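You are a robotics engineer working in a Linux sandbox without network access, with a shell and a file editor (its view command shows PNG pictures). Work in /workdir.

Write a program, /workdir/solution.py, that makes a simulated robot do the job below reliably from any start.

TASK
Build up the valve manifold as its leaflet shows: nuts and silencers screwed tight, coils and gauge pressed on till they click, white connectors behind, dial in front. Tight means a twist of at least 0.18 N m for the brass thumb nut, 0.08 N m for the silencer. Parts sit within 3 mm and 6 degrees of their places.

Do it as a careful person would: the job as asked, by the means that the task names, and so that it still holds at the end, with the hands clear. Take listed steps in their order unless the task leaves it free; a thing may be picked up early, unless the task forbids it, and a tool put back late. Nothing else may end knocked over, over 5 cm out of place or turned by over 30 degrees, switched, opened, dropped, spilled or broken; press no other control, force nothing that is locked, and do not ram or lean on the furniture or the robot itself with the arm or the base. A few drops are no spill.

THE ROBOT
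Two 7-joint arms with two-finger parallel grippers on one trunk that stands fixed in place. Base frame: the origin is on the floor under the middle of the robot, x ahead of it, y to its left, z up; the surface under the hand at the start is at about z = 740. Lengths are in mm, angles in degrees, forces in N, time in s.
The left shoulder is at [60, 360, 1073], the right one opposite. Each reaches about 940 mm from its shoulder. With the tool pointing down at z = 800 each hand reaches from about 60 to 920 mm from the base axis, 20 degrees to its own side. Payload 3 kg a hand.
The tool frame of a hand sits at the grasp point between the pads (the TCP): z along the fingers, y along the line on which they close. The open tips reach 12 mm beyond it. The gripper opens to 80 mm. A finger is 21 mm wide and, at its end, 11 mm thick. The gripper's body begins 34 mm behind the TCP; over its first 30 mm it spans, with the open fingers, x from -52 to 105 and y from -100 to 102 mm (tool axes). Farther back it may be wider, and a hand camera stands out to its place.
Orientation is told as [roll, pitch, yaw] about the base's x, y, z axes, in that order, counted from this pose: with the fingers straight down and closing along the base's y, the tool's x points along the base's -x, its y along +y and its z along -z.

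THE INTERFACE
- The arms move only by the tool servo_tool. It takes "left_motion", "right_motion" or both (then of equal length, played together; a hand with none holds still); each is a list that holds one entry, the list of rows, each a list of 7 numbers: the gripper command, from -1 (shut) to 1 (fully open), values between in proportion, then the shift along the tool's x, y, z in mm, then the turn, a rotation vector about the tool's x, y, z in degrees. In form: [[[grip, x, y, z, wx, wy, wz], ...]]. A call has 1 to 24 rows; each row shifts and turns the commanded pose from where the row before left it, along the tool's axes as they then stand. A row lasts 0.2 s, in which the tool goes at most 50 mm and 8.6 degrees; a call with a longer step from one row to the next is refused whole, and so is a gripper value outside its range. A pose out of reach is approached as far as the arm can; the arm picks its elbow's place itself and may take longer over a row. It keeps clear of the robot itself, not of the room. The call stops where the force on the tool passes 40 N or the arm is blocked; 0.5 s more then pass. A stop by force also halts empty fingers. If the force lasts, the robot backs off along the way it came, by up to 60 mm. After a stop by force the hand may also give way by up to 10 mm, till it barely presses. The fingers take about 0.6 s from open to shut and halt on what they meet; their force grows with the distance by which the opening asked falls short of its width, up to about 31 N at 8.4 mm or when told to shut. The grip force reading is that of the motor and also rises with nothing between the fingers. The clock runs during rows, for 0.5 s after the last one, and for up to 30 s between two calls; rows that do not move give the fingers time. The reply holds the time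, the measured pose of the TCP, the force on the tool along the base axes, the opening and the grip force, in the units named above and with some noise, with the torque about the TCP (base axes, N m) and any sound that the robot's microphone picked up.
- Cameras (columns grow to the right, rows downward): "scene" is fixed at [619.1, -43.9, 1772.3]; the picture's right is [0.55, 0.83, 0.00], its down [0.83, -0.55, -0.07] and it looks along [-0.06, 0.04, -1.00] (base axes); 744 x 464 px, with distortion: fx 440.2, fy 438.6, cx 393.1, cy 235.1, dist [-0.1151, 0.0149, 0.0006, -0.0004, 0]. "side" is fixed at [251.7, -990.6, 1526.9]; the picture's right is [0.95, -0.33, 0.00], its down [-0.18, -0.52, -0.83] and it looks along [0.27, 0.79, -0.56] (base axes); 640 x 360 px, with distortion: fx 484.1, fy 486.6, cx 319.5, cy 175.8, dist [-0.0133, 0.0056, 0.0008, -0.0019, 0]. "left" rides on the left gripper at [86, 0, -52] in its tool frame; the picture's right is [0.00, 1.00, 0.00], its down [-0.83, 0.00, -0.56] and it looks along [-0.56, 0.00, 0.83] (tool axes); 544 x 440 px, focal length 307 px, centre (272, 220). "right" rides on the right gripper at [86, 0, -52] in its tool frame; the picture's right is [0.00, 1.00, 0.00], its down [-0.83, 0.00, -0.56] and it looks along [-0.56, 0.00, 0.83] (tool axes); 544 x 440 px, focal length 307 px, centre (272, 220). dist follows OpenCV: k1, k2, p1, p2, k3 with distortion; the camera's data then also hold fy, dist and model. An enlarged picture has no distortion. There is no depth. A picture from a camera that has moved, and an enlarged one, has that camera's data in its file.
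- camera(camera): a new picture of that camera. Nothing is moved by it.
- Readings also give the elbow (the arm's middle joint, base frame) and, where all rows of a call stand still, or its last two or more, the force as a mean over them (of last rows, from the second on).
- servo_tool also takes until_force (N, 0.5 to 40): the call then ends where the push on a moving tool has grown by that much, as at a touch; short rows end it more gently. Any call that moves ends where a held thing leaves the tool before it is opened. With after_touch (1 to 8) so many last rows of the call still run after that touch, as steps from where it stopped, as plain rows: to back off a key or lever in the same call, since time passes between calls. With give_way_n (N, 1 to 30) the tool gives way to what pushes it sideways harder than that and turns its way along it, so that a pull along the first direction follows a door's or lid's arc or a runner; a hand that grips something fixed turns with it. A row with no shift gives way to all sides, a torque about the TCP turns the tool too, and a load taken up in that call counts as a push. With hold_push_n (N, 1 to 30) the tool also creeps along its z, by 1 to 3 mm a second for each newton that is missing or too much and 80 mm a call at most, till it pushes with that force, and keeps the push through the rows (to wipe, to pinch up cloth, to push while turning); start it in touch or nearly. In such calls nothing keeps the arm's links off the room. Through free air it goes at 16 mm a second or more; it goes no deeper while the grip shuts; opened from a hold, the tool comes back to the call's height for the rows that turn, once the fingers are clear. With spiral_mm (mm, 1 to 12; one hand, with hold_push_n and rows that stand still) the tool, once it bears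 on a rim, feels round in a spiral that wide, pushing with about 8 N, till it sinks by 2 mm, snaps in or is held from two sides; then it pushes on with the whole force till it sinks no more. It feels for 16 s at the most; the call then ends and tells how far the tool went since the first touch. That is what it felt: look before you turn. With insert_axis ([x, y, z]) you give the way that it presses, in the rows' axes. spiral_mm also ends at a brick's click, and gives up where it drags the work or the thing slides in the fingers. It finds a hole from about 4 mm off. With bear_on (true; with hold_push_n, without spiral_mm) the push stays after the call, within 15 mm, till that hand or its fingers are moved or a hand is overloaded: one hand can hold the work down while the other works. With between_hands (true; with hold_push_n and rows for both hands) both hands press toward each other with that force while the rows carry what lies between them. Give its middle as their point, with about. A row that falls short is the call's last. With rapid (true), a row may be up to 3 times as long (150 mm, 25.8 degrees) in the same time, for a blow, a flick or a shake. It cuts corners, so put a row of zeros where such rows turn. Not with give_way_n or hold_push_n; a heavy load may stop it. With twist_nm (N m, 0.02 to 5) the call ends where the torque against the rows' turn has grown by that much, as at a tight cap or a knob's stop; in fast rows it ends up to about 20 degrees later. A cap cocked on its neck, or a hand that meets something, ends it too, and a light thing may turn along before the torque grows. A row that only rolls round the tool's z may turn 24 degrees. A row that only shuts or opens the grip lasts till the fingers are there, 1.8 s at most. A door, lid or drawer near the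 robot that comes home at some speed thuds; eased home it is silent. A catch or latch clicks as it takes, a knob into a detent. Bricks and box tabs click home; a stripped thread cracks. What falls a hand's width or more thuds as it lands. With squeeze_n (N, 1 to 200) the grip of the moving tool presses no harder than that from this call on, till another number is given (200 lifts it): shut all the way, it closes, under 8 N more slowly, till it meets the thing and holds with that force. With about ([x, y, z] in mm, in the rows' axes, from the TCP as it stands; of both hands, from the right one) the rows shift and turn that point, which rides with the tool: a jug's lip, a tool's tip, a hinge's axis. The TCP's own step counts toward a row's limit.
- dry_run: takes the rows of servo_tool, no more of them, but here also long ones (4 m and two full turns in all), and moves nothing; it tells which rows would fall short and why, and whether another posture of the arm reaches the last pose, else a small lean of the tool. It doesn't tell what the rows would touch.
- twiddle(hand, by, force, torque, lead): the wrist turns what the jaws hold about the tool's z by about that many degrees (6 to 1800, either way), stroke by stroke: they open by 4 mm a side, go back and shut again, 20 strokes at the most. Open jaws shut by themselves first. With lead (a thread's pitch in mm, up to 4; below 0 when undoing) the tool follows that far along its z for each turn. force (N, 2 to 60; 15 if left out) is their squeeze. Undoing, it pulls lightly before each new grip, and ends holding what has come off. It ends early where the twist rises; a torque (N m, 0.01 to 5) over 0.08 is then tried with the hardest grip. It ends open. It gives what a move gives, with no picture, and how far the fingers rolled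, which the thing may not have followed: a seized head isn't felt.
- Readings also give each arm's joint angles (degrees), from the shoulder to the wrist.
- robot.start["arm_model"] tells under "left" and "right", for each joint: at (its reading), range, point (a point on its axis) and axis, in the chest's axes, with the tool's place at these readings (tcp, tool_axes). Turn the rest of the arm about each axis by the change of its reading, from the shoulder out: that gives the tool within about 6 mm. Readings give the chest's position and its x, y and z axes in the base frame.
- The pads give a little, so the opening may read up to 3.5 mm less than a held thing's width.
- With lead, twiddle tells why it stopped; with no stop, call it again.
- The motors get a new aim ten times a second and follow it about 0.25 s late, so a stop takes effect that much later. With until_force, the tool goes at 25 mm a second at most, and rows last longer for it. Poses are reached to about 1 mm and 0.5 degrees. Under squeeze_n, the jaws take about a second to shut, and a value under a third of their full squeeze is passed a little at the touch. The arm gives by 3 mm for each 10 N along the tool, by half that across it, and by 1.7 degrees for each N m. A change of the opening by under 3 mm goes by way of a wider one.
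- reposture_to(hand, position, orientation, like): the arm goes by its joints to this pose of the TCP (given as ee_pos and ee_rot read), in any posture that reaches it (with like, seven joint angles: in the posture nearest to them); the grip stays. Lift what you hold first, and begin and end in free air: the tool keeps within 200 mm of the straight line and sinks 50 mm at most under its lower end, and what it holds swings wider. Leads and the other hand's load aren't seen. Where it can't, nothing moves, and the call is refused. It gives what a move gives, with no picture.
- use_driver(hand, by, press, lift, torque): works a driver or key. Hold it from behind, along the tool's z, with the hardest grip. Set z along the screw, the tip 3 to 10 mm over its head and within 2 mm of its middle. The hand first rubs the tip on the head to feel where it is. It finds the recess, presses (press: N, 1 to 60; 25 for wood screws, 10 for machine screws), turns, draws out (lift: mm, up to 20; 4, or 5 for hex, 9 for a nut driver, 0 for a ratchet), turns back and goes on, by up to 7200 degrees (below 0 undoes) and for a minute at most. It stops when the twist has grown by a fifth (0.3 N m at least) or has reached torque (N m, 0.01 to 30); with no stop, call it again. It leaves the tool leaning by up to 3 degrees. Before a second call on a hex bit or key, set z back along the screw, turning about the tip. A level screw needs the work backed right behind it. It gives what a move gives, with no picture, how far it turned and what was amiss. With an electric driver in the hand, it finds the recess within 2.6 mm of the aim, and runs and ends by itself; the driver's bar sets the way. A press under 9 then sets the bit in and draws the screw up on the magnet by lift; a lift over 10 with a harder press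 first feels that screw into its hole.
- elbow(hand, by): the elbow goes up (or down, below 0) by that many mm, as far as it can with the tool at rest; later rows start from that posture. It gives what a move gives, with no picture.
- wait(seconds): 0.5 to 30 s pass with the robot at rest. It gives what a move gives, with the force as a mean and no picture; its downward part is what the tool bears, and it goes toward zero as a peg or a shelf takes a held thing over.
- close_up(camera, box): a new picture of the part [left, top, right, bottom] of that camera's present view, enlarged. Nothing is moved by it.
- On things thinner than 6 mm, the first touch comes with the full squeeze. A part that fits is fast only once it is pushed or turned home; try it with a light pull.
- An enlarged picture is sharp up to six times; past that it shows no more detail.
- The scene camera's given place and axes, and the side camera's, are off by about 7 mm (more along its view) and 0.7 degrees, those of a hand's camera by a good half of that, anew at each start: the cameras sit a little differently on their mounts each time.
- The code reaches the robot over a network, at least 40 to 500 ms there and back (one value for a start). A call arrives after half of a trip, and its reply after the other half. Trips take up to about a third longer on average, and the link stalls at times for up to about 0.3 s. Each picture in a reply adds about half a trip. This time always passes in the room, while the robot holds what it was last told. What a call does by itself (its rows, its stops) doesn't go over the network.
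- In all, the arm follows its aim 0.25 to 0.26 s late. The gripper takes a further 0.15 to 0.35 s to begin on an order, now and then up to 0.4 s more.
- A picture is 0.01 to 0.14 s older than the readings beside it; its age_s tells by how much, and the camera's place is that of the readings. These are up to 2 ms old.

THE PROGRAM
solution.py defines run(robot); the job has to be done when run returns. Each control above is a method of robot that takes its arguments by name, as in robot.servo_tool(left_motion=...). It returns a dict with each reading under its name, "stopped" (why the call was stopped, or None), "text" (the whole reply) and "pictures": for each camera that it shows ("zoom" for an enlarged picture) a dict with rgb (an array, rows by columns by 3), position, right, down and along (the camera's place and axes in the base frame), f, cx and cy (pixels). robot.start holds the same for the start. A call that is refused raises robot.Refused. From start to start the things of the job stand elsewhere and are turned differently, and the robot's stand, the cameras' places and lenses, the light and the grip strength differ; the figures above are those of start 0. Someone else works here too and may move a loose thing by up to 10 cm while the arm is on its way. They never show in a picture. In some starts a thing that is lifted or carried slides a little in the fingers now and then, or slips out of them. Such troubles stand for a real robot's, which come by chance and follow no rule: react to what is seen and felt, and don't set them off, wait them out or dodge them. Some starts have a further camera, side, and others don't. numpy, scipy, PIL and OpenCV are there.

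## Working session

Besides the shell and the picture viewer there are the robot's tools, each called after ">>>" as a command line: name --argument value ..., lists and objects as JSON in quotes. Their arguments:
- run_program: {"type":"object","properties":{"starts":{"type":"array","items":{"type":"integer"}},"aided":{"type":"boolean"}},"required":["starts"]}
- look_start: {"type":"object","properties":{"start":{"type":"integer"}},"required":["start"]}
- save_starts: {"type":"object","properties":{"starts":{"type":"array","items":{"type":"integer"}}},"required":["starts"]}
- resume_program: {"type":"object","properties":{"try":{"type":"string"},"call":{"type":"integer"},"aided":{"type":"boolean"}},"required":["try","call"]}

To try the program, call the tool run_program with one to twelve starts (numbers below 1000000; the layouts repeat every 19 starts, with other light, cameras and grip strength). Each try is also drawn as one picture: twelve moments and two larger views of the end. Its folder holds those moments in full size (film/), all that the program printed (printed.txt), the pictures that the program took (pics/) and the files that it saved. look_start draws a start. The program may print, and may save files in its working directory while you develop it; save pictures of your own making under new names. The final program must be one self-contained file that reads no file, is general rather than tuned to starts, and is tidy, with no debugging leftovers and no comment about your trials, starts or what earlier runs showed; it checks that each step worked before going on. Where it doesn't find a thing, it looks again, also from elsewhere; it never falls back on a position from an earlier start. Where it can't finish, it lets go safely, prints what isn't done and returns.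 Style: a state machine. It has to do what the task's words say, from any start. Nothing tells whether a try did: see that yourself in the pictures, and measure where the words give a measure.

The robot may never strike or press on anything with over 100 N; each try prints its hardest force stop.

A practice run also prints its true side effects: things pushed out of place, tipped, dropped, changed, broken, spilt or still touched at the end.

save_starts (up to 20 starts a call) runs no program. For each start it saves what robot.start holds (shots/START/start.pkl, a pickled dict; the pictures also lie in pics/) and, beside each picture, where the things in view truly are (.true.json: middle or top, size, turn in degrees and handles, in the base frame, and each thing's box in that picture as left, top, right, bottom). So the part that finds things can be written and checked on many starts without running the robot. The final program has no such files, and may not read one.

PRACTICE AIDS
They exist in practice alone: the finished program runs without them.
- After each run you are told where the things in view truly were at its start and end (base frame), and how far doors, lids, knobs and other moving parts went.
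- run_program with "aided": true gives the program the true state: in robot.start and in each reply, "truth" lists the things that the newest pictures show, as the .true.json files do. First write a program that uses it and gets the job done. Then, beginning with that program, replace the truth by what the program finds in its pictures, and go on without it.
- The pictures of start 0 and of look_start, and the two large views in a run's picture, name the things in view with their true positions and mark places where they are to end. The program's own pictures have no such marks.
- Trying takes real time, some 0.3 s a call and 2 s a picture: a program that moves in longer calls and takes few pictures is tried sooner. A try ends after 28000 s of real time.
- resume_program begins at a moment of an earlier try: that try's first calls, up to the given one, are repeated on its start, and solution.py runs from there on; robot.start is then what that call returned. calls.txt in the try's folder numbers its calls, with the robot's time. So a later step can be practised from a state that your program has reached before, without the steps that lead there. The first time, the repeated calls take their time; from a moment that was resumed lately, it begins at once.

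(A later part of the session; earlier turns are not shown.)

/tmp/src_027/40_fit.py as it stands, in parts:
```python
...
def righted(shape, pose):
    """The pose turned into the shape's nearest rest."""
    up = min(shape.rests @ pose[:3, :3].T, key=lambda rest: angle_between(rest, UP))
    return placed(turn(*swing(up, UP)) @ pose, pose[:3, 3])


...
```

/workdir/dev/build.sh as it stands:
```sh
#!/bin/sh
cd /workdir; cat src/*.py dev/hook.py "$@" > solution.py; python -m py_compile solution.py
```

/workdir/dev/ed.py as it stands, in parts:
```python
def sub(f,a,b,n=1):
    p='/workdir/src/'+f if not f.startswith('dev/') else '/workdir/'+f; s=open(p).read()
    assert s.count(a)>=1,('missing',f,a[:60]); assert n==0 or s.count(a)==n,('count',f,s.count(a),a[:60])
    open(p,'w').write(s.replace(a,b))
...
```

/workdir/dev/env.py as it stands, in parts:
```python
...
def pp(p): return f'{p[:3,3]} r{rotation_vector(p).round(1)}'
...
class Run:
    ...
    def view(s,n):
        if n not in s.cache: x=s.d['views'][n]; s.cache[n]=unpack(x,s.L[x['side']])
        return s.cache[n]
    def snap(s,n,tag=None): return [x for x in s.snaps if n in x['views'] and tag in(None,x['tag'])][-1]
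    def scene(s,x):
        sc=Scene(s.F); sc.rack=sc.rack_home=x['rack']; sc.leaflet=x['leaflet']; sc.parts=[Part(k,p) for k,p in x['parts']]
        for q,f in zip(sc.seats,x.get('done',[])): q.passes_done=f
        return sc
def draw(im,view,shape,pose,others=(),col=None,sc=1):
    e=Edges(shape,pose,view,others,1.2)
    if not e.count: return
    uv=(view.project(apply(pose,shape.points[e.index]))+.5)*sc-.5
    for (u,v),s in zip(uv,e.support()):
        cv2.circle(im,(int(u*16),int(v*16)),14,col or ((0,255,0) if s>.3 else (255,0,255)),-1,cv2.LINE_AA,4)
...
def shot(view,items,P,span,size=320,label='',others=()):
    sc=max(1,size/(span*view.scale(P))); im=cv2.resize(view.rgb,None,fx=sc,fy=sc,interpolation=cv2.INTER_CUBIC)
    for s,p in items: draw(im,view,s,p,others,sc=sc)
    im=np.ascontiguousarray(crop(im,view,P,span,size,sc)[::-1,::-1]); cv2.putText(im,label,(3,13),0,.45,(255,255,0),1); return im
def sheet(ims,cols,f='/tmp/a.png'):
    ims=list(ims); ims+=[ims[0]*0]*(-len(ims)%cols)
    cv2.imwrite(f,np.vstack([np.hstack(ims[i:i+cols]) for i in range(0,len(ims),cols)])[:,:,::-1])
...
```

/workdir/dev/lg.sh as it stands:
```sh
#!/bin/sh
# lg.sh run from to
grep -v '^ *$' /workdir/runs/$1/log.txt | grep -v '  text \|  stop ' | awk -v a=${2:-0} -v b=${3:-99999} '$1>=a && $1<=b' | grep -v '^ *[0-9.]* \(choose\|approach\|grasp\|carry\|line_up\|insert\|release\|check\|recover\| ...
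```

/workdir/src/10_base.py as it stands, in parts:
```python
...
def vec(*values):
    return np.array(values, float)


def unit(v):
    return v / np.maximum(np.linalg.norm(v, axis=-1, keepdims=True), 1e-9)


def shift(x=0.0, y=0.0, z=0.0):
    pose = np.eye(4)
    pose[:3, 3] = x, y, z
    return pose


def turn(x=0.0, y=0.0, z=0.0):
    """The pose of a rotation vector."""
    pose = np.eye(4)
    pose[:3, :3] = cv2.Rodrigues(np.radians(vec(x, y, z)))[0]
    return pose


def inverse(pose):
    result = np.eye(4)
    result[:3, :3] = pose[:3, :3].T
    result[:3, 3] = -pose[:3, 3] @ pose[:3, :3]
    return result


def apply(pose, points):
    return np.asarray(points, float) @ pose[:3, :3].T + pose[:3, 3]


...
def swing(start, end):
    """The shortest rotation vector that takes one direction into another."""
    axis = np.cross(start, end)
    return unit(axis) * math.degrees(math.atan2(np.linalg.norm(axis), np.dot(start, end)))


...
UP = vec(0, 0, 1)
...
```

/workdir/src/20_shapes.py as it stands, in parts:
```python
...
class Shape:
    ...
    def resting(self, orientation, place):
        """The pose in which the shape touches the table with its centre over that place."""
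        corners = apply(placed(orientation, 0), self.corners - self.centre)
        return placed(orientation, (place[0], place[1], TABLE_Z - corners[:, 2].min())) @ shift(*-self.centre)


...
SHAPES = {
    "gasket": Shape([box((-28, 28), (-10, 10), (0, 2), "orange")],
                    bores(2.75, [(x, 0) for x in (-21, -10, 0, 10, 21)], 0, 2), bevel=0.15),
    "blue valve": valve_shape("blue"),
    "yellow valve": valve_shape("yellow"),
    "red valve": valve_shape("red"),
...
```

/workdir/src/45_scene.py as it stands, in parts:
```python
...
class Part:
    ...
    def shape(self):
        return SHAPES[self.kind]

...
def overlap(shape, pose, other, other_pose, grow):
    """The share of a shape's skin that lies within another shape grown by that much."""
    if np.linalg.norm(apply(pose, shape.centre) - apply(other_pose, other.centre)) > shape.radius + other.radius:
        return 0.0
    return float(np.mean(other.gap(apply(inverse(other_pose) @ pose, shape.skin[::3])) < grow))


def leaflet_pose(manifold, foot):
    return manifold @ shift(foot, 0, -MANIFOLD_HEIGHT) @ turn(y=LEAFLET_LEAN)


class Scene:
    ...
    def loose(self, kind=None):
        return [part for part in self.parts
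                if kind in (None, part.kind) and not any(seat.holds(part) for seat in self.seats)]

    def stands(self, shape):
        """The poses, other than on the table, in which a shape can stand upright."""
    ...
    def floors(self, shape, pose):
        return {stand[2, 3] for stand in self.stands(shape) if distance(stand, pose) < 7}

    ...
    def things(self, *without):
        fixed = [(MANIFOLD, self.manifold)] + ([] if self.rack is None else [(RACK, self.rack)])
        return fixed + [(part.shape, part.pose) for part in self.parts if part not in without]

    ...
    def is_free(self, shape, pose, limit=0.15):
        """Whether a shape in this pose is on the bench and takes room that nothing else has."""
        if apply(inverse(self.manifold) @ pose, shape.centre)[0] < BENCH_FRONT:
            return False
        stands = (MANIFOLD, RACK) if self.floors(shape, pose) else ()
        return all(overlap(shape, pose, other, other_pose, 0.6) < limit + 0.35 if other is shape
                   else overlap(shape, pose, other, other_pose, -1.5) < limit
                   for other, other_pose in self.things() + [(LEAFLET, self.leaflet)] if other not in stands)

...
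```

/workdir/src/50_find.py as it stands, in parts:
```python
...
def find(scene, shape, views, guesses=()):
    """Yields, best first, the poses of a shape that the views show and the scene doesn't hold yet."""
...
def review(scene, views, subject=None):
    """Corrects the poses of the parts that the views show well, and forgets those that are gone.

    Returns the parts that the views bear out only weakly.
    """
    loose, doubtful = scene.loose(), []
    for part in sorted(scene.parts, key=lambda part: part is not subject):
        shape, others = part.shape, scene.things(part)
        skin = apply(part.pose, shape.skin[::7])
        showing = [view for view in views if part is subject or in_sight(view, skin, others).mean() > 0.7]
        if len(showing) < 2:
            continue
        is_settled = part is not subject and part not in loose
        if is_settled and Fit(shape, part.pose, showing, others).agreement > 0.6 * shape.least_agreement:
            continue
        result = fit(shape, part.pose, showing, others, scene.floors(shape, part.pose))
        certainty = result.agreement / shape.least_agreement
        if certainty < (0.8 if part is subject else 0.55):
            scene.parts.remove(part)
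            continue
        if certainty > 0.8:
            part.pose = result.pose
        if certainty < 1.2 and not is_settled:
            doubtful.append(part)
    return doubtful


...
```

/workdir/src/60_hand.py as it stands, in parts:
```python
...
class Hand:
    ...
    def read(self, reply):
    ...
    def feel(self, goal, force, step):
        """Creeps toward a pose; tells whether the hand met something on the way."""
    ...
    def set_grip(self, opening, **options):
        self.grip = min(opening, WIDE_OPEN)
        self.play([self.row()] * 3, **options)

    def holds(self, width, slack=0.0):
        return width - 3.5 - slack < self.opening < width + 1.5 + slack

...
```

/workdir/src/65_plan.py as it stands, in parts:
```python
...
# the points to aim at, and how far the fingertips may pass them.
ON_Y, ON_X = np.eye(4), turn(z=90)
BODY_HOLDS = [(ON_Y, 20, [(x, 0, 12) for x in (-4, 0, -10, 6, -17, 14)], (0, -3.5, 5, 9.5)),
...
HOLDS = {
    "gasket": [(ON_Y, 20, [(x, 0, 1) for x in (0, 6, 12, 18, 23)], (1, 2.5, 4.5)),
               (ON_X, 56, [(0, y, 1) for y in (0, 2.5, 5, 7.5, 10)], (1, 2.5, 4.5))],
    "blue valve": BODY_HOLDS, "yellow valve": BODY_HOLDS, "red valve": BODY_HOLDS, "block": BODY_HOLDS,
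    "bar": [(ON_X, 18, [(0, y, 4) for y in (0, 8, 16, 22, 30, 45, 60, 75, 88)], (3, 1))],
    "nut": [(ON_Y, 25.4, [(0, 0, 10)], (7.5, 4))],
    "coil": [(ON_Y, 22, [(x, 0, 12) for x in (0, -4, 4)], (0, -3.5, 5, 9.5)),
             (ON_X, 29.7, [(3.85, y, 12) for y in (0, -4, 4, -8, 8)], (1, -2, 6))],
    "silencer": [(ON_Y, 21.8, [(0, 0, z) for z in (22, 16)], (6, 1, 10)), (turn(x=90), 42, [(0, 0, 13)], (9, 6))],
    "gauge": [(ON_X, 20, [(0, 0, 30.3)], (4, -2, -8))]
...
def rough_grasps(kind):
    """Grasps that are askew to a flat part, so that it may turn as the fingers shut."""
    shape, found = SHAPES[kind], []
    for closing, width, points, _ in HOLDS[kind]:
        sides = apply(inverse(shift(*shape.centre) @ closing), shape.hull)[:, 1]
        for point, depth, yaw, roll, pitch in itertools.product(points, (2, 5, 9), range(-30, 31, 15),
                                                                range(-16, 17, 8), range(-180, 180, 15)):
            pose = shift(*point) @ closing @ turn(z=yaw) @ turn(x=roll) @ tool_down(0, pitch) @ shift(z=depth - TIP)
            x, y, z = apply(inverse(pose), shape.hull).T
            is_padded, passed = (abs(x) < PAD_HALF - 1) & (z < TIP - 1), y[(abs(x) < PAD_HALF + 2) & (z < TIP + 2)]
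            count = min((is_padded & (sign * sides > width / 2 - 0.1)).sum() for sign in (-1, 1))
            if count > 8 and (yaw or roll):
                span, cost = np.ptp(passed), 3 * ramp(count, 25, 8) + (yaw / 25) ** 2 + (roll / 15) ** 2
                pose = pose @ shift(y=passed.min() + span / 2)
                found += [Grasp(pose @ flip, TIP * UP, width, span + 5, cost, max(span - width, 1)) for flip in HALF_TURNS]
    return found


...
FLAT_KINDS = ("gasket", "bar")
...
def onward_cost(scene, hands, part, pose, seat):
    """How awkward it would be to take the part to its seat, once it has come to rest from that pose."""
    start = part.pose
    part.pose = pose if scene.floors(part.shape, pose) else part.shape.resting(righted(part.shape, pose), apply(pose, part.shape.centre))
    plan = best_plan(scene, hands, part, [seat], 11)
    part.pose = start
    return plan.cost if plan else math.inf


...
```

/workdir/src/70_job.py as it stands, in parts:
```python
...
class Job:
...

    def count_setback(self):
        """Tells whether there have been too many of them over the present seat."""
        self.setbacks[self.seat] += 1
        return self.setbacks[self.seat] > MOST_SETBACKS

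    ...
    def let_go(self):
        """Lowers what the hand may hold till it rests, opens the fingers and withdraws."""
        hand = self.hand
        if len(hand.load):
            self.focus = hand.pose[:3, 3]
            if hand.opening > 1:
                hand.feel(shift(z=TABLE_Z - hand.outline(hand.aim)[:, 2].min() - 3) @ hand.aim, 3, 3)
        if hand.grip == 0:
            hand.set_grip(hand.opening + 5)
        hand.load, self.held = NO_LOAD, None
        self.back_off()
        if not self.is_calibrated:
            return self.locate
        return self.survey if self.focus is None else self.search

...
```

```bash
cd /workdir; dev/lg.sh 029_start24 480 | grep -v "joints\|also\|feel 4\|found"; echo; dev/lg.sh 029_start31 430 | grep -v "joints\|also"
```

```text
 530.3 SUBJ gasket [207.48 130.11 -28.11] r[11.3 9.5 98. ] d [-0.21 -0.85 2.07] 1.2 a 0.68 v [42, 43]
 530.3 3 gasket left cost 9.4 w 56 66 G [-0. -0.29 14.41] r[-105.7 105.7 35.9] lean 25 25 ASIDE [-70.22 222.02 -29.37] r[10.8 9.1 89.5] out cpu 2.1
 546.0 feel 3 False miss [-0.6 -0.8 2.13] F [0.2 0.5 0.6] w 65.8
 548.1 grip 0 {'squeeze_n': 5} -> 55.9 4.2 [-0.7 -0.4 -0.5]
 549.5 grip 0 {'squeeze_n': 200} -> 55.1 20.1 [ 1. 0. -0.4]
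 571.3 feel 3 True miss [ 1. -1.98 3.54] F [-0.2 -0.7 0.9] w 55.1
 578.4 search
 593.3 stock 17 rack [169.78 -47.34 -12.17] r[-0. -0. -0.4] leaflet [234. 0. -32.] r[-0. 18. -0.] cpu 2 v [44, 45, 46]
 593.3 3 gasket right cost 3.2 w 56 66 G [ 0. 1.62 13.27] r[ 123.4 -123.4 8.1] lean 9 7 out cpu 5.3
 621.9 SUBJ gasket [ 0.73 -17.34 0.33] r[ 0.5 2.3 179.9] d [-0.48 -3.72 -2.34] 178.3 a 0.74 v [47, 48]
 621.9 survey
 658.7 stock 17 rack [169.84 -47.09 -12.26] r[-0. -0.1 -0.4] leaflet [234. 0. -32.] r[-0. 18. -0.] cpu 54 v [49, 50, 51, 52, 53, 54, 55, 56]
 658.7 survey
 720.6 stock 17 rack [169.88 -47.25 -12.41] r[ 0. -0.1 -0.3] leaflet [236. 0. -32.] r[-0. 18. -0.] cpu 70 v [57, 58, 59, 60, 61, 62, 63, 64]
 720.6 survey
 784.8 stock 17 rack [169.89 -46.8 -11.96] r[-0.1 -0. -0.4] leaflet [234. 0. -32.] r[-0. 18. -0.] cpu 45 v [65, 66, 67, 68, 69, 70, 71, 72]
 784.8 survey
 847.5 stock 17 rack [169.82 -46.7 -12.26] r[ 0.1 -0.1 -0.4] leaflet [234. 0. -32.] r[-0. 18. -0.] cpu 80 v [73, 74, 75, 76, 77, 78, 79, 80]
 847.5 survey
 912.5 stock 17 rack [170.05 -46.99 -12.23] r[ 0. -0.1 -0.3] leaflet [238. 0. -32.] r[-0. 18. -0.] cpu 43 v [81, 82, 83, 84, 85, 86, 87, 88]
 912.5 survey
 976.7 stock 17 rack [169.89 -46.65 -12.25] r[ 0. -0.2 -0.4] leaflet [236. 0. -32.] r[-0. 18. -0.] cpu 72 v [89, 90, 91, 92, 93, 94, 95, 96]
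 976.7 survey
1039.3 stock 17 rack [170.02 -47.18 -12.21] r[-0. -0.2 -0.3] leaflet [234. 0. -32.] r[-0. 18. -0.] cpu 64 v [97, 98, 99, 100, 101, 102, 103, 104]
1039.3 survey
1102.8 stock 16 rack [170.14 -46.66 -12.28] r[ 0. -0.3 -0.4] leaflet [236. 0. -32.] r[-0. 18. -0.] cpu 71 v [105, 106, 107, 108, 109, 110, 111, 112]
1102.8 survey
1165.3 stock 17 rack [170.33 -46.71 -12.22] r[-0. -0.3 -0.3] leaflet [234. 0. -32.] r[-0. 18. -0.] cpu 63 v [113, 114, 115, 116, 117, 118, 119, 120]
1165.3 survey
1226.2 stock 17 rack [170.2 -47.16 -12.17] r[ 0. -0.1 -0.2] leaflet [234. 0. -32.] r[-0. 18. -0.] cpu 67 v [121, 122, 123, 124, 125, 126, 127, 128]
1226.2 survey
1288.6 stock 17 rack [170.17 -47.09 -12.09] r[ 0. -0.1 -0.2] leaflet [234. 0. -32.] r[-0. 18. -0.] cpu 53 v [129, 130, 131, 132, 133, 134, 135, 136]
1288.6 survey
1350.5 stock 17 rack [169.95 -46.84 -12.18] r[ 0. -0.2 -0.3] leaflet [236. 0. -32.] r[-0. 18. -0.] cpu 82 v [137, 138, 139, 140, 141, 142, 143, 144]
1350.5 survey
1420.6 stock 17 rack [170.06 -47.01 -12.27] r[ 0.1 -0.1 -0.2] leaflet [234. 0. -32.] r[-0. 18. -0.] cpu 53 v [145, 146, 147, 148, 149, 150, 151, 152]
1420.6 survey
1481.2 stock 17 rack [169.7 -46.96 -12.2 ] r[ 0. -0.1 -0.4] leaflet [234. 0. -32.] r[-0. 18. -0.] cpu 57 v [153, 154, 155, 156, 157, 158, 159, 160]
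1481.2 survey
1542.3 stock 17 rack [169.89 -47.07 -12.1 ] r[-0. -0.1 -0.4] leaflet [234. 0. -32.] r[-0. 18. -0.] cpu 84 v [161, 162, 163, 164, 165, 166, 167, 168]
1542.3 finish
1575.9 END real 2903

 432.2 feel 4 True miss [0.09 1.21 6.02] F [-0.3 -1.4 1.1] w 0.0
 435.4 search
 454.3 stock 17 rack [152.85 -47.99 -12.44] r[-0. -0.1 0.2] leaflet [234. 0. -32.] r[-0. 18. -0.] cpu 3 v [39, 40, 41]
 454.3 2 gasket right cost 3.0 w 56 66 G [-0. 2.5 12. ] r[-127.3 -127.3 -0. ] lean 0 0 out cpu 4.5
 473.0 SUBJ gasket [-79.27 37.31 -32.5 ] r[ -0. -0. 127.8] d [0.25 0.18 0.01] 179.9 a 0.74 v [42, 43]
 473.0 2 gasket right cost 2.9 w 56 66 G [-0. 2.5 12. ] r[-127.3 -127.3 -0. ] lean 0 0 out cpu 2.6
 484.6 feel 3 True miss [-0.47 -1.37 0.8 ] F [ 0. -1.3 1.1] w 65.8
 487.9 grip 0 {'squeeze_n': 5} -> 56.1 4.9 [ 0.6 -0.2 0.1]
 489.1 grip 0 {'squeeze_n': 200} -> 55.2 40.8 [-1.2 0.3 -0.3]
 501.9 held d [-0.2 -0. 0.11] r [ 0.4 -0.1 0.1] a 0.67 v 44
 507.0 feel 4 True miss [0.08 0.94 1.28] F [ 0.5 0.3 -0.5] w 55.2
 507.0 at [-0.13 -0.96 -0.22] r[-0.1 0.3 0.2] 
 520.7 SUBJ gasket [ 0.84 -17.69 0.01] r[ 0. -0. -179.9] d [0.84 0.31 0.01] 0.1 a 0.78 v [45, 46]
 520.7 3 gauge right cost 0.4 w 20 30 G [-0. -0. 44.3] r[-127.3 127.3 0. ] lean 0 0 ASIDE [ 12. -170. 0.] r[ 0. 0. -90.] out cpu 64.3
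 557.4 SUBJ gauge [152.28 12.69 -11.59] r[-0.1 0.2 0.2] d [-0.75 0.14 0.81] 0.7 a 0.57 v [47, 48]
 557.4 3 gauge right cost 0.3 w 20 30 G [-0. -0. 44.3] r[-127.3 127.3 0. ] lean 0 0 ASIDE [ 12. -170. 0.] r[ 0. 0. -90.] out cpu 1.4
 566.8 feel 3 False miss [0.17 0.9 0.09] F [-0.3 -0.3 0. ] w 30.2
 570.7 grip 0 {'squeeze_n': 5} -> 20.1 5.6 [-0.8 0.6 0.5]
 571.9 grip 0 {'squeeze_n': 200} -> 19.0 41.9 [ 0. -0.1 0.2]
 586.0 held d [ 0.03 0.12 -0.22] r [-0. -0. -0.1] a 0.49 v 49
 591.7 feel 4 True miss [-0.56 0.17 1.79] F [ 0.4 -0.8 1.1] w 19.0
 591.7 at [-0.06 -0.53 0.29] r[ 0. -0.1 -0. ] 
 605.6 SUBJ gauge [ 11.88 -169.5 0.02] r[ -0. -0. -89.9] d [-0.12 0.5 0.02] 0.1 a 0.64 v [50, 51]
 605.6 3 gasket left cost 5.0 w 56 66 G [-0. -0.09 14.14] r[-110.4 110.4 29.6] lean 16 16 ASIDE [-54.2 214.15 -29.05] r[12.6 7.5 44.8] out cpu 33.4
 647.7 SUBJ gasket [188.05 107.71 -28.33] r[10.3 11.7 83.2] d [-1.86 -0.92 1.61] 0.4 a 0.66 v [52, 53]
 647.7 3 gasket left cost 4.7 w 56 66 G [-0. 2.41 14.14] r[-110.4 110.4 29.6] lean 16 16 ASIDE [-54.2 214.15 -29.05] r[12.6 7.5 44.8] out cpu 1.5
 659.1 feel 3 True miss [0.2 0.25 0.88] F [0.4 0.1 0.3] w 66.0
 661.5 grip 0 {'squeeze_n': 5} -> 55.8 8.5 [ 0.1 0.5 -0.7]
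 662.7 grip 0 {'squeeze_n': 200} -> 55.1 41.1 [-0.2 0.2 0.4]
 682.0 feel 3 True miss [-0.5 0.64 3.81] F [ 0.2 -0.8 1. ] w 55.1
 688.8 search
 702.9 found gasket [556. 116.8 741. ] tilt 0 yaw 45
 702.9 stock 17 rack [152.85 -47.99 -12.44] r[-0. -0.1 0.2] leaflet [234. 0. -32.] r[-0. 18. -0.] cpu 4 v [54, 55, 56]
 702.9 3 gasket right cost 1.3 w 20 30 G [-0. 0. 12.] r[ 0. 180. 0.] lean 0 0 out cpu 1.5
 729.8 SUBJ gasket [-53.88 214.99 -32.59] r[ 0. -0. -134.8] d [ 0.54 0.37 -0.12] 179.9 a 0.71 v [57, 58]
 729.8 3 gasket right cost 1.3 w 20 30 G [-0. 0. 12.] r[ 0. 180. 0.] lean 0 0 out cpu 1.6
 740.2 feel 3 True miss [-0.18 -0.07 0.99] F [ 0.7 -0.5 0.6] w 29.8
 743.4 grip 0 {'squeeze_n': 5} -> 0.2 16.7 [-0.3 0. -0.6]
 744.6 grip 0 {'squeeze_n': 200} -> 0.2 16.5 [-0.8 -0.2 0.6]
 744.6 TROUBLE grasp the fingers missed the gasket
 751.0 search
 771.2 found gasket [588.2 174.2 741. ] tilt 0 yaw 42
 771.2 stock 17 rack [152.85 -47.99 -12.44] r[-0. -0.1 0.2] leaflet [234. 0. -32.] r[-0. 18. -0.] cpu 4 v [59, 60, 61]
 771.2 3 gasket left cost 3.0 w 56 66 G [-0. 7.5 12. ] r[-127.3 -127.3 -0. ] lean 0 0 out cpu 3.9
 786.3 SUBJ gasket [-22.25 272.1 -31.62] r[-0.5 -0.2 41.9] d [-0.01 0.1 0.84] 0.5 a 0.76 v [62, 63]
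 786.3 3 gasket left cost 3.0 w 56 66 G [-0. 7.5 12. ] r[-127.3 -127.3 -0. ] lean 1 0 out cpu 3.6
 798.6 feel 3 True miss [ 0.55 0.06 -0.01] F [0.4 0.8 0.2] w 66.1
 801.0 grip 0 {'squeeze_n': 5} -> 55.8 4.6 [ 0. -0.3 -0.2]
 802.1 grip 0 {'squeeze_n': 200} -> 55.0 41.3 [0.4 0.5 0.5]
 816.3 held d [ 0.39 -0.01 -0.43] r [0.1 0.1 0.1] a 0.67 v 64
 824.5 feel 4 True miss [-0.31 0.36 1.8 ] F [ 0.2 -0.9 -0.1] w 55.0
 824.5 at [-0.27 0.34 0.31] r[-0.1 -0.3 -0.2] 
 838.3 SUBJ gasket [ -0.5 -53.71 -0.05] r[ -0. 0. 179.9] d [-0.5 0.29 -0.05] 179.9 a 0.77 v [65, 66]
 838.3 14 gauge right cost 0.2 w 20 30 G [-0. -0. 38.3] r[-127.3 127.3 0. ] lean 0 0 out cpu 0.1
 853.2 SUBJ gauge [ 11.41 -169.56 0.1 ] r[ -0. 0. -90.1] d [-0.47 -0.06 0.08] 0.2 a 0.64 v [67, 68]
 853.2 14 gauge right cost 0.2 w 20 30 G [-0. -0. 38.3] r[-127.3 127.3 0. ] lean 0 0 out cpu 3.0
 865.1 feel 3 False miss [-0.19 0.09 -0.2 ] F [0. 1.1 0.1] w 29.7
 867.3 grip 0 {'squeeze_n': 5} -> 20.0 6.6 [-0.4 0.2 0.2]
 868.7 grip 0 {'squeeze_n': 200} -> 19.2 41.9 [-0.4 0.1 -0.3]
 883.0 held d [-0.18 0.01 0.31] r [-0.1 -0.1 -0.1] a 0.67 v 69
 889.0 feel 4 True miss [-0.65 -0.04 1.91] F [-1.6 0.4 -1.4] w 19.2
 889.0 at [-0.66 -0.03 0.41] r[ 0. 0. -0.1] heard: snap
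 903.3 SUBJ gauge [ 8.13 126.89 0.61] r[-0.2 -0.1 0.1] d [ 0.1 -0.04 0.61] 0.2 a 0.64 v [70, 71]
 903.3 inspect
 927.9 finish
 940.1 END real 1418
```

```bash
cd /workdir; dev/lg.sh 029_start33 470 | grep -v "joints\|also\|found"
```

```text
 473.4 SUBJ gauge [170.36 12.62 -11.77] r[-0.2 0.5 -0.6] d [0.18 0.29 0.5 ] 0.8 a 0.53 v [42, 43]
 473.4 3 gauge right cost 1.6 w 40 50 G [-1.69 0. 36.61] r[ 0. 165. 0.] lean 14 15 ASIDE [ 12. -170. 0.] r[0. 0. 0.] out cpu 2.2
 485.1 feel 3 False miss [-0.2 0.1 -0.16] F [0.4 0.7 0.5] w 49.8
 487.3 grip 0 {'squeeze_n': 5} -> 39.6 3.7 [-1. -0.3 1.8]
 488.6 grip 0 {'squeeze_n': 200} -> 38.8 20.1 [0.2 0.3 0.4]
 502.3 held d [-0.06 0.16 0.63] r [ 0.1 -0.1 0.1] a 0.68 v 44
 509.4 feel 4 True miss [-0.08 0.22 2.56] F [ 0.3 -0.2 -0.5] w 38.8
 509.4 at [-0.05 0.34 1.07] r[ 0.2 -0. -0.2] 
 521.5 SUBJ gauge [ 11.26 -170.2 1.01] r[0. 0.4 0.6] d [-0.61 -0.2 1.01] 0.7 a 0.57 v [45, 46]
 521.5 3 gasket left cost 7.8 w 20 33.65414652420645 G [19.21 0.43 7.74] r[ 33.8 148.5 -31.2] lean 31 31 ASIDE [-46.05 230.27 -25.72] r[16.1 -3.2 44.6] out cpu 50.1
 563.2 SUBJ gasket [189.32 108.56 -20.97] r[16.3 -4.9 31.3] d [ 0.33 -0.09 0.07] 0.9 a 0.67 v [47, 48]
 563.2 3 gasket left cost 9.0 w 20 33.65414652420645 G [19.21 0.43 7.74] r[ 33.8 148.5 -31.2] lean 31 31 ASIDE [-46.06 230.28 -25.48] r[17. -3. 44.5] out cpu 9.6
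 581.9 feel 3 False miss [ 0.4 0.09 -0.15] F [ 0.4 0.7 -0.4] w 33.6
 585.9 grip 0 {'squeeze_n': 5} -> 2.4 4.3 [-0.1 -0.4 0.1]
 587.1 grip 0 {'squeeze_n': 200} -> 2.3 22.2 [0.5 0. 0.6]
 587.1 TROUBLE grasp the fingers missed the gasket
 593.8 search
 607.1 stock 16 rack [169.44 -47.52 -12.32] r[-0. -0.1 -0.3] leaflet [234. 0. -32.] r[-0. 18. 0.] cpu 10 v [49, 50, 51]
 607.1 survey
 653.4 stock 16 rack [170.61 -37.1 -12.28] r[-0.1 -0.1 0.2] leaflet [234. 0. -32.] r[-0. 18. 0.] cpu 79 v [52, 53, 54, 55, 56, 57, 58, 59]
 653.4 survey
 714.0 stock 17 rack [170.17 -36.98 -12.35] r[-0.1 -0.2 0.1] leaflet [234. 0. -32.] r[-0. 18. 0.] cpu 65 v [60, 61, 62, 63, 64, 65, 66, 67]
 714.0 search
 758.2 stock 17 rack [170.17 -36.98 -12.35] r[-0.1 -0.2 0.1] leaflet [234. 0. -32.] r[-0. 18. 0.] cpu 2 v [68, 69, 70]
 758.2 survey
 817.6 stock 17 rack [170.46 -36.94 -12.36] r[-0. -0.3 0.1] leaflet [234. 0. -32.] r[-0. 18. 0.] cpu 64 v [71, 72, 73, 74, 75, 76, 77, 78]
 817.6 search
 859.4 stock 17 rack [170.46 -36.94 -12.36] r[-0. -0.3 0.1] leaflet [234. 0. -32.] r[-0. 18. 0.] cpu 2 v [79, 80, 81]
 859.4 survey
 919.9 stock 17 rack [170.5 -36.87 -12.43] r[ 0. -0.3 0.1] leaflet [234. 0. -32.] r[-0. 18. 0.] cpu 66 v [82, 83, 84, 85, 86, 87, 88, 89]
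 919.9 search
 962.3 stock 17 rack [170.5 -36.87 -12.43] r[ 0. -0.3 0.1] leaflet [234. 0. -32.] r[-0. 18. 0.] cpu 2 v [90, 91, 92]
 962.3 survey
1024.8 stock 17 rack [170.71 -37.13 -12.46] r[ 0. -0.4 0.2] leaflet [234. 0. -32.] r[-0. 18. 0.] cpu 49 v [93, 94, 95, 96, 97, 98, 99, 100]
1024.8 search
1065.6 stock 17 rack [170.71 -37.13 -12.46] r[ 0. -0.4 0.2] leaflet [234. 0. -32.] r[-0. 18. 0.] cpu 3 v [101, 102, 103]
1065.6 survey
1124.0 stock 17 rack [170.66 -36.94 -12.61] r[ 0.1 -0.5 0.2] leaflet [234. 0. -32.] r[-0. 18. 0.] cpu 71 v [104, 105, 106, 107, 108, 109, 110, 111]
1124.0 search
1166.4 stock 17 rack [170.66 -36.94 -12.61] r[ 0.1 -0.5 0.2] leaflet [234. 0. -32.] r[-0. 18. 0.] cpu 2 v [112, 113, 114]
1166.4 survey
1228.4 stock 17 rack [170.4 -37.13 -12.57] r[ 0.1 -0.5 0.1] leaflet [234. 0. -32.] r[-0. 18. 0.] cpu 53 v [115, 116, 117, 118, 119, 120, 121, 122]
1228.4 search
1269.5 stock 17 rack [170.4 -37.13 -12.57] r[ 0.1 -0.5 0.1] leaflet [234. 0. -32.] r[-0. 18. 0.] cpu 3 v [123, 124, 125]
1269.5 survey
1330.1 stock 17 rack [170.75 -36.99 -12.53] r[ 0. -0.6 0.2] leaflet [234. 0. -32.] r[-0. 18. 0.] cpu 51 v [126, 127, 128, 129, 130, 131, 132, 133]
1330.1 search
1372.6 stock 17 rack [170.75 -36.99 -12.53] r[ 0. -0.6 0.2] leaflet [234. 0. -32.] r[-0. 18. 0.] cpu 2 v [134, 135, 136]
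1372.6 finish
1382.1 END real 2881
```

```bash
cd /workdir; grep "found" runs/029_start33/log.txt | tail -8 | tr -s ' '; grep "found" runs/029_start24/log.txt | tail -4 | tr -s ' '; cat > /tmp/f2.py <<'E'
exec(open('/workdir/dev/env.py').read())
R=Run('029_start33'); ims=[]
P=vec(844,68,754)
for n in (47,48,49,50,51,68,69,70):
    v=R.view(n); sc=R.scene(R.snap(n)); g=[(p.shape,p.pose) for p in sc.loose('gasket')]
    print(n,[(t['centre'],t.get('yaw')) for t in R.d['views'][n]['truth'] if 'gasket' in t['name'] and t['centre'][0]>750],[pp(inverse(sc.rack)@p) for _,p in g])
    ims.append(shot(v,g if n>60 else [],P,130,400,str(n)))
sheet(ims,4)
E
OMP_NUM_THREADS=1 python /tmp/f2.py
```

```text
 95.6 found bar [595.2 160.9 745.8] tilt 3 yaw 6
 356.6 found bar [ 671.2 -338.8 743. ] tilt 0 yaw 90
 653.4 found red valve [ 838.7 -194. 761.4] tilt 1 yaw 1
 653.4 found silencer [ 831.3 -135.9 773.1] tilt 0 yaw 95
 714.0 found gasket [844.8 67.9 753.2] tilt 89 yaw -178
 817.6 found red valve [ 838.9 -193. 761. ] tilt 0 yaw 2
 919.9 found red valve [ 838.4 -193.1 760.9] tilt 0 yaw 2
1124.0 found red valve [ 839.6 -193.5 761. ] tilt 0 yaw 2
1350.5 found red valve [ 779.5 -280.4 760.9] tilt 0 yaw 150
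1481.2 found silencer [ 819.1 -231.1 752.1] tilt 77 yaw -5
1542.3 found yellow valve [ 675.2 -184.6 761. ] tilt 0 yaw -1
1542.3 found red valve [ 778.9 -280.3 759.9] tilt 1 yaw 150
47 [([849.0, 61.0, 752.0], 123.0)] ['[ 19.11 156.18  -8.6 ] r[16.4 -4.8 31.6]']
48 [([849.0, 61.0, 752.0], 123.0)] ['[ 19.11 156.18  -8.6 ] r[16.4 -4.8 31.6]']
49 [([844.0, 68.0, 754.0], -41.0)] []
50 [([844.0, 68.0, 754.0], -41.0)] []
51 [([844.0, 68.0, 754.0], -41.0)] []
68 [([844.0, 68.0, 754.0], -41.0)] ['[ 14.52 151.77  -5.83] r[-89.8  -1.    1.3]']
69 [([844.0, 68.0, 754.0], -41.0)] ['[ 14.52 151.77  -5.83] r[-89.8  -1.    1.3]']
70 [([844.0, 68.0, 754.0], -41.0)] ['[ 14.52 151.77  -5.83] r[-89.8  -1.    1.3]']
```

View /tmp/a.png

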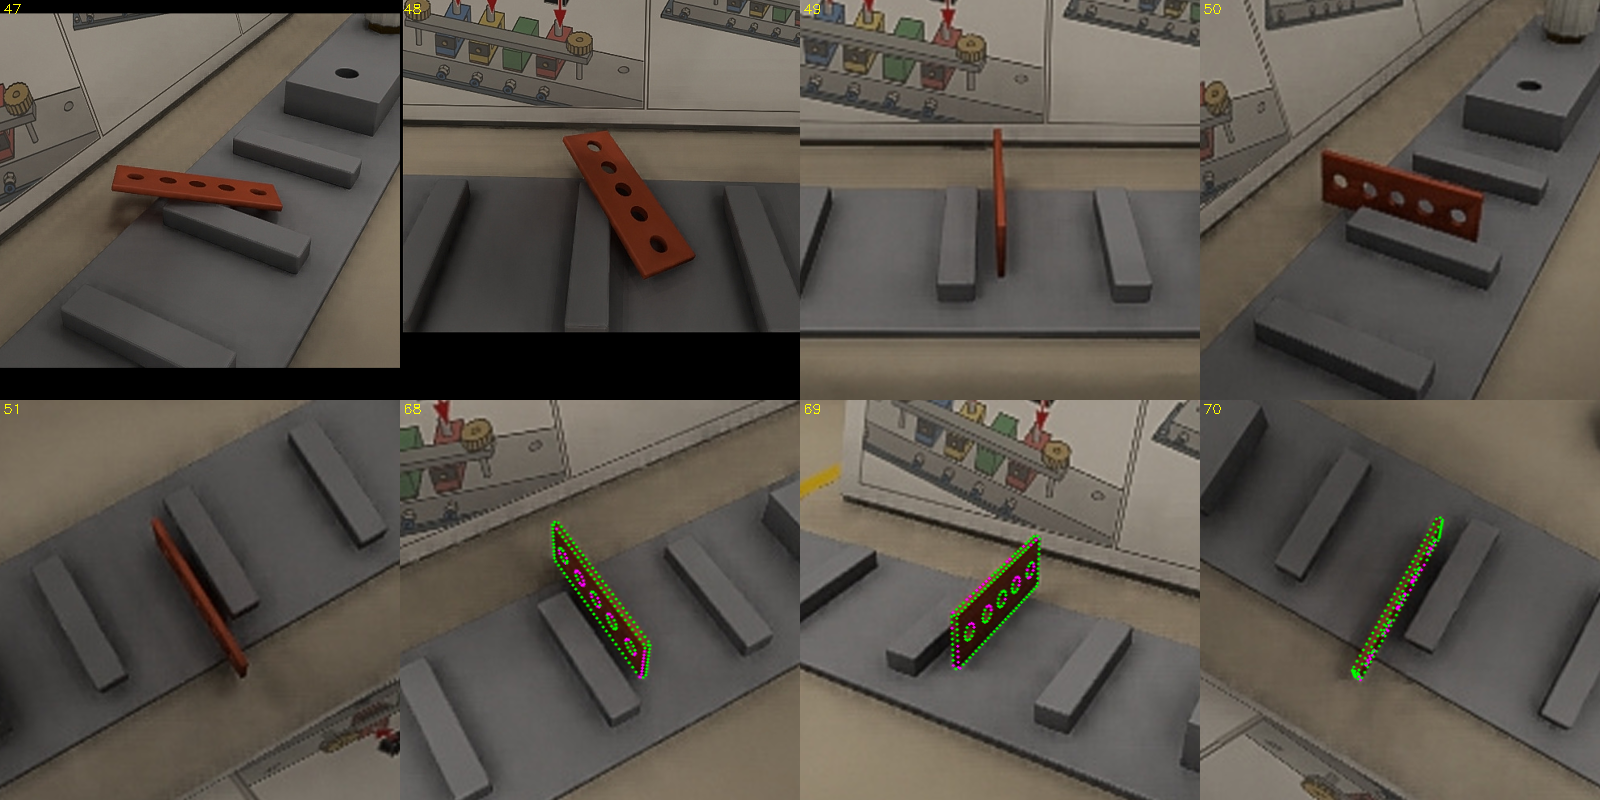

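```bash
cd /workdir; dev/lg.sh 029_start24 570 625; cat > /tmp/f3.py <<'E'
exec(open('/workdir/dev/env.py').read())
R=Run('029_start24'); ims=[]
for n in (44,45,46):
    v=R.view(n); sc=R.scene(R.snap(n)); im=v.rgb.copy()
    for p in sc.parts:
        if p.kind=='gasket': draw(im,v,p.shape,p.pose)
    ims.append(im)
sheet(ims,3)
E
OMP_NUM_THREADS=1 python /tmp/f3.py
```

```text
 571.3 feel 3 True miss [ 1. -1.98 3.54] F [-0.2 -0.7 0.9] w 55.1
 578.4 search
 593.3 also nut [ 16.95 214.23 -31.43] r[ -0.2 1.2 -85.5] d [-0.58 0.95 0.69] 88.9 a 0.7 v [44, 45, 46]
 593.3 also bar [ 78.39 182.39 -30.47] r[-0.3 3.4 6.1] d [-1.44 0.86 1.64] 180.0 a 0.5 v [44, 45, 46]
 593.3 found gasket [ 611.7 -111.1 775.8] tilt 1 yaw 2
 593.3 stock 17 rack [169.78 -47.34 -12.17] r[-0. -0. -0.4] leaflet [234. 0. -32.] r[-0. 18. -0.] cpu 2 v [44, 45, 46]
 593.3 3 gasket right cost 3.2 w 56 66 G [ 0. 1.62 13.27] r[ 123.4 -123.4 8.1] lean 9 7 out cpu 5.3
 593.3 joints [[131, 29, -137, 152, 25, 53, -24], [66, 21, -24, 126, -20, 42, 118]]
 621.9 SUBJ gasket [ 0.73 -17.34 0.33] r[ 0.5 2.3 179.9] d [-0.48 -3.72 -2.34] 178.3 a 0.74 v [47, 48]
 621.9 joints [[4, 31, 24, 111, -28, 46, -46], [44, -32, -50, 151, -30, 55, 17]]
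 621.9 survey
```

View /tmp/a.png

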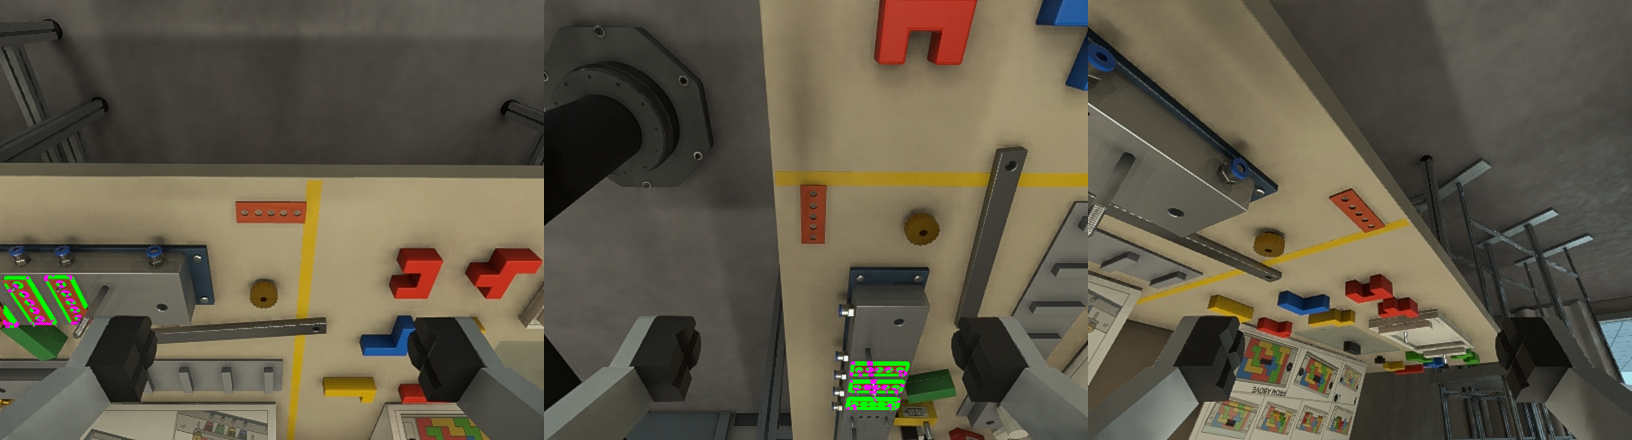

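```bash
cd /workdir; cat > /tmp/e5.py <<'E'
exec(open('/workdir/dev/ed.py').read())
sub('45_scene.py','''def leaflet_pose(''','''def is_double(shape, pose, other_pose):
    """Whether two poses of a shape are too alike to be those of two things."""
    apart = np.linalg.norm(apply(pose, shape.centre) - apply(other_pose, shape.centre))
    return apart < 10 and abs(pose[:3, shape.main_axis] @ other_pose[:3, shape.main_axis]) > 0.95


def leaflet_pose(''')
sub('45_scene.py','''        return all(overlap(shape, pose, other, other_pose, 0.6) < limit + 0.35 if other is shape
                   else overlap(shape, pose, other, other_pose, -1.5) < limit
''','''        return all(overlap(shape, pose, other, other_pose, -1.5) < limit if other is not shape
                   else overlap(shape, pose, other, other_pose, 0.6) < limit + 0.35 and not is_double(shape, pose, other_pose)
''')
sub('50_find.py','''        if certainty < (0.8 if part is subject else 0.55):
''','''        is_known = any(other is shape and is_double(shape, result.pose, pose) for other, pose in others)
        if certainty < (0.8 if part is subject else 0.55) or is_known:
''')
sub('60_hand.py','''        return width - 3.5 - slack < self.opening < width + 1.5 + slack''','''        """With slack the part was taken askew: it may be held wider, or have flipped flat between the pads."""
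        return max(0 if slack else width - 3.5, 0.8) < self.opening < width + 1.5 + slack''')
sub('65_plan.py','ON_Y, ON_X = np.eye(4), turn(z=90)','ON_Y, ON_X, ON_Z = np.eye(4), turn(z=90), turn(x=90)')
sub('65_plan.py','(1, 2.5, 4.5))],\n    "blue','(1, 2.5, 4.5)),\n               (ON_Z, 2, [(x, 0, 1) for x in (0, 10, 20)], (2, -3))],\n    "blue')
sub('65_plan.py','(3, 1))],\n    "nut"','(3, 1)),\n            (ON_Z, 8, [(0, y, 4) for y in (0, 16, 45)], (-1,))],\n    "nut"')
sub('65_plan.py','(turn(x=90), 42,','(ON_Z, 42,')
sub('65_plan.py','for closing, width, points, _ in HOLDS[kind]:','for closing, width, points, _ in HOLDS[kind][:-1]:')
sub('65_plan.py','''    start = part.pose
    part.pose = pose if scene.floors(part.shape, pose) else part.shape.resting(righted(part.shape, pose), apply(pose, part.shape.centre))
''','''    start, shape = part.pose, part.shape
    level = turn(*swing(pose[:3, 2], UP)) @ pose if part.kind in FLAT_KINDS else righted(shape, pose)
    part.pose = pose if scene.floors(shape, pose) else shape.resting(level, apply(pose, shape.centre))
''')
sub('70_job.py','''        if hand.grip == 0:
            hand.set_grip(hand.opening + 5)
''','''        if len(hand.load) and self.part.kind in FLAT_KINDS and 1 < hand.opening < 10:
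            self.tip_over()
        elif hand.grip == 0:
            hand.set_grip(hand.opening + 5)
''')
sub('70_job.py','''    def count_setback(self):''','''    def tip_over(self):
        """Lets go of a flat part that stands on its edge, so that it falls on its face."""
        self.hand.set_grip(self.hand.opening + 14)
        self.hand.feel(self.hand.aim @ shift(y=14), 4, 3)

    def count_setback(self):''')
E
python /tmp/e5.py; cat > /tmp/f4.py <<'E'
exec(open('/workdir/dev/env.py').read())
import sys
if sys.argv[1]=='edge': SHAPES['gasket'].rests=unit(vec((0,0,1),(0,1,0)))
for name,ns in (('029_start24',(44,45,46)),('029_start33',(49,50,51)),('029_start33',range(52,60)),('029_start33',(68,69,70))):
    R=Run(name); V=[R.view(n) for n in ns]; res=[]
    for k in range(3):
        sc=R.scene(R.snap(ns[0],'review')); sc.parts=[p for p in sc.parts if p.kind!='gasket' or p not in sc.loose()]
        t0=time.time(); p=next(find(sc,SHAPES['gasket'],V,sc.stands(SHAPES['gasket'])),None); res.append(None if p is None else (pp(p),round(time.time()-t0)))
    print(sys.argv[1],name,res,flush=True)
E
export OMP_NUM_THREADS=1; python /tmp/f4.py edge > /tmp/o1 2>&1 & python /tmp/f4.py plain > /tmp/o2 2>&1; wait; cat /tmp/o1 /tmp/o2; python /tmp/c7.py 029_start33@760
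```

```text
edge 029_start24 [('[540.99 122.45 740.03] r[-0.   0.  90.2]', 2), ('[540.97 122.45 740.03] r[-0.  -0.  90.2]', 2), ('[540.99 122.45 740.03] r[-0.   0.  90.2]', 2)]
edge 029_start33 [None, None, ('[844.58  68.48 753.97] r[86.9  1.6  0. ]', 10)]
edge 029_start33 [None, None, None]
edge 029_start33 [('[844.4   67.06 754.01] r[   1.8 -126.2 -126.6]', 7), ('[844.4   67.05 754.01] r[   1.8 -126.2 -126.6]', 7), ('[844.4   67.06 754.01] r[   1.8 -126.2 -126.6]', 7)]
plain 029_start24 [('[540.99 122.45 740.03] r[-0.   0.  90.2]', 2), ('[540.97 122.45 740.03] r[-0.  -0.  90.2]', 2), ('[540.99 122.45 740.03] r[-0.   0.  90.2]', 2)]
plain 029_start33 [None, None, None]
plain 029_start33 [None, None, None]
plain 029_start33 [('[844.39  67.06 754.02] r[   1.8 -126.3 -126.6]', 7), ('[844.39  67.05 754.01] r[   1.8 -126.2 -126.6]', 7), ('[844.39  67.05 754.01] r[   1.8 -126.2 -126.6]', 7)]
029_start33
   gasket 3.7 2 12 0 left lean 15 15 [-38.   213.   -22.28] r[  0.2 127.1 127.4] 29
   gasket 1.6 20 30 0 right lean 0 0 [  0. -54.   0.] r[0. 0. 0.] 2
```

```bash
cd /workdir; dev/build.sh
```

```text
(no output)
```

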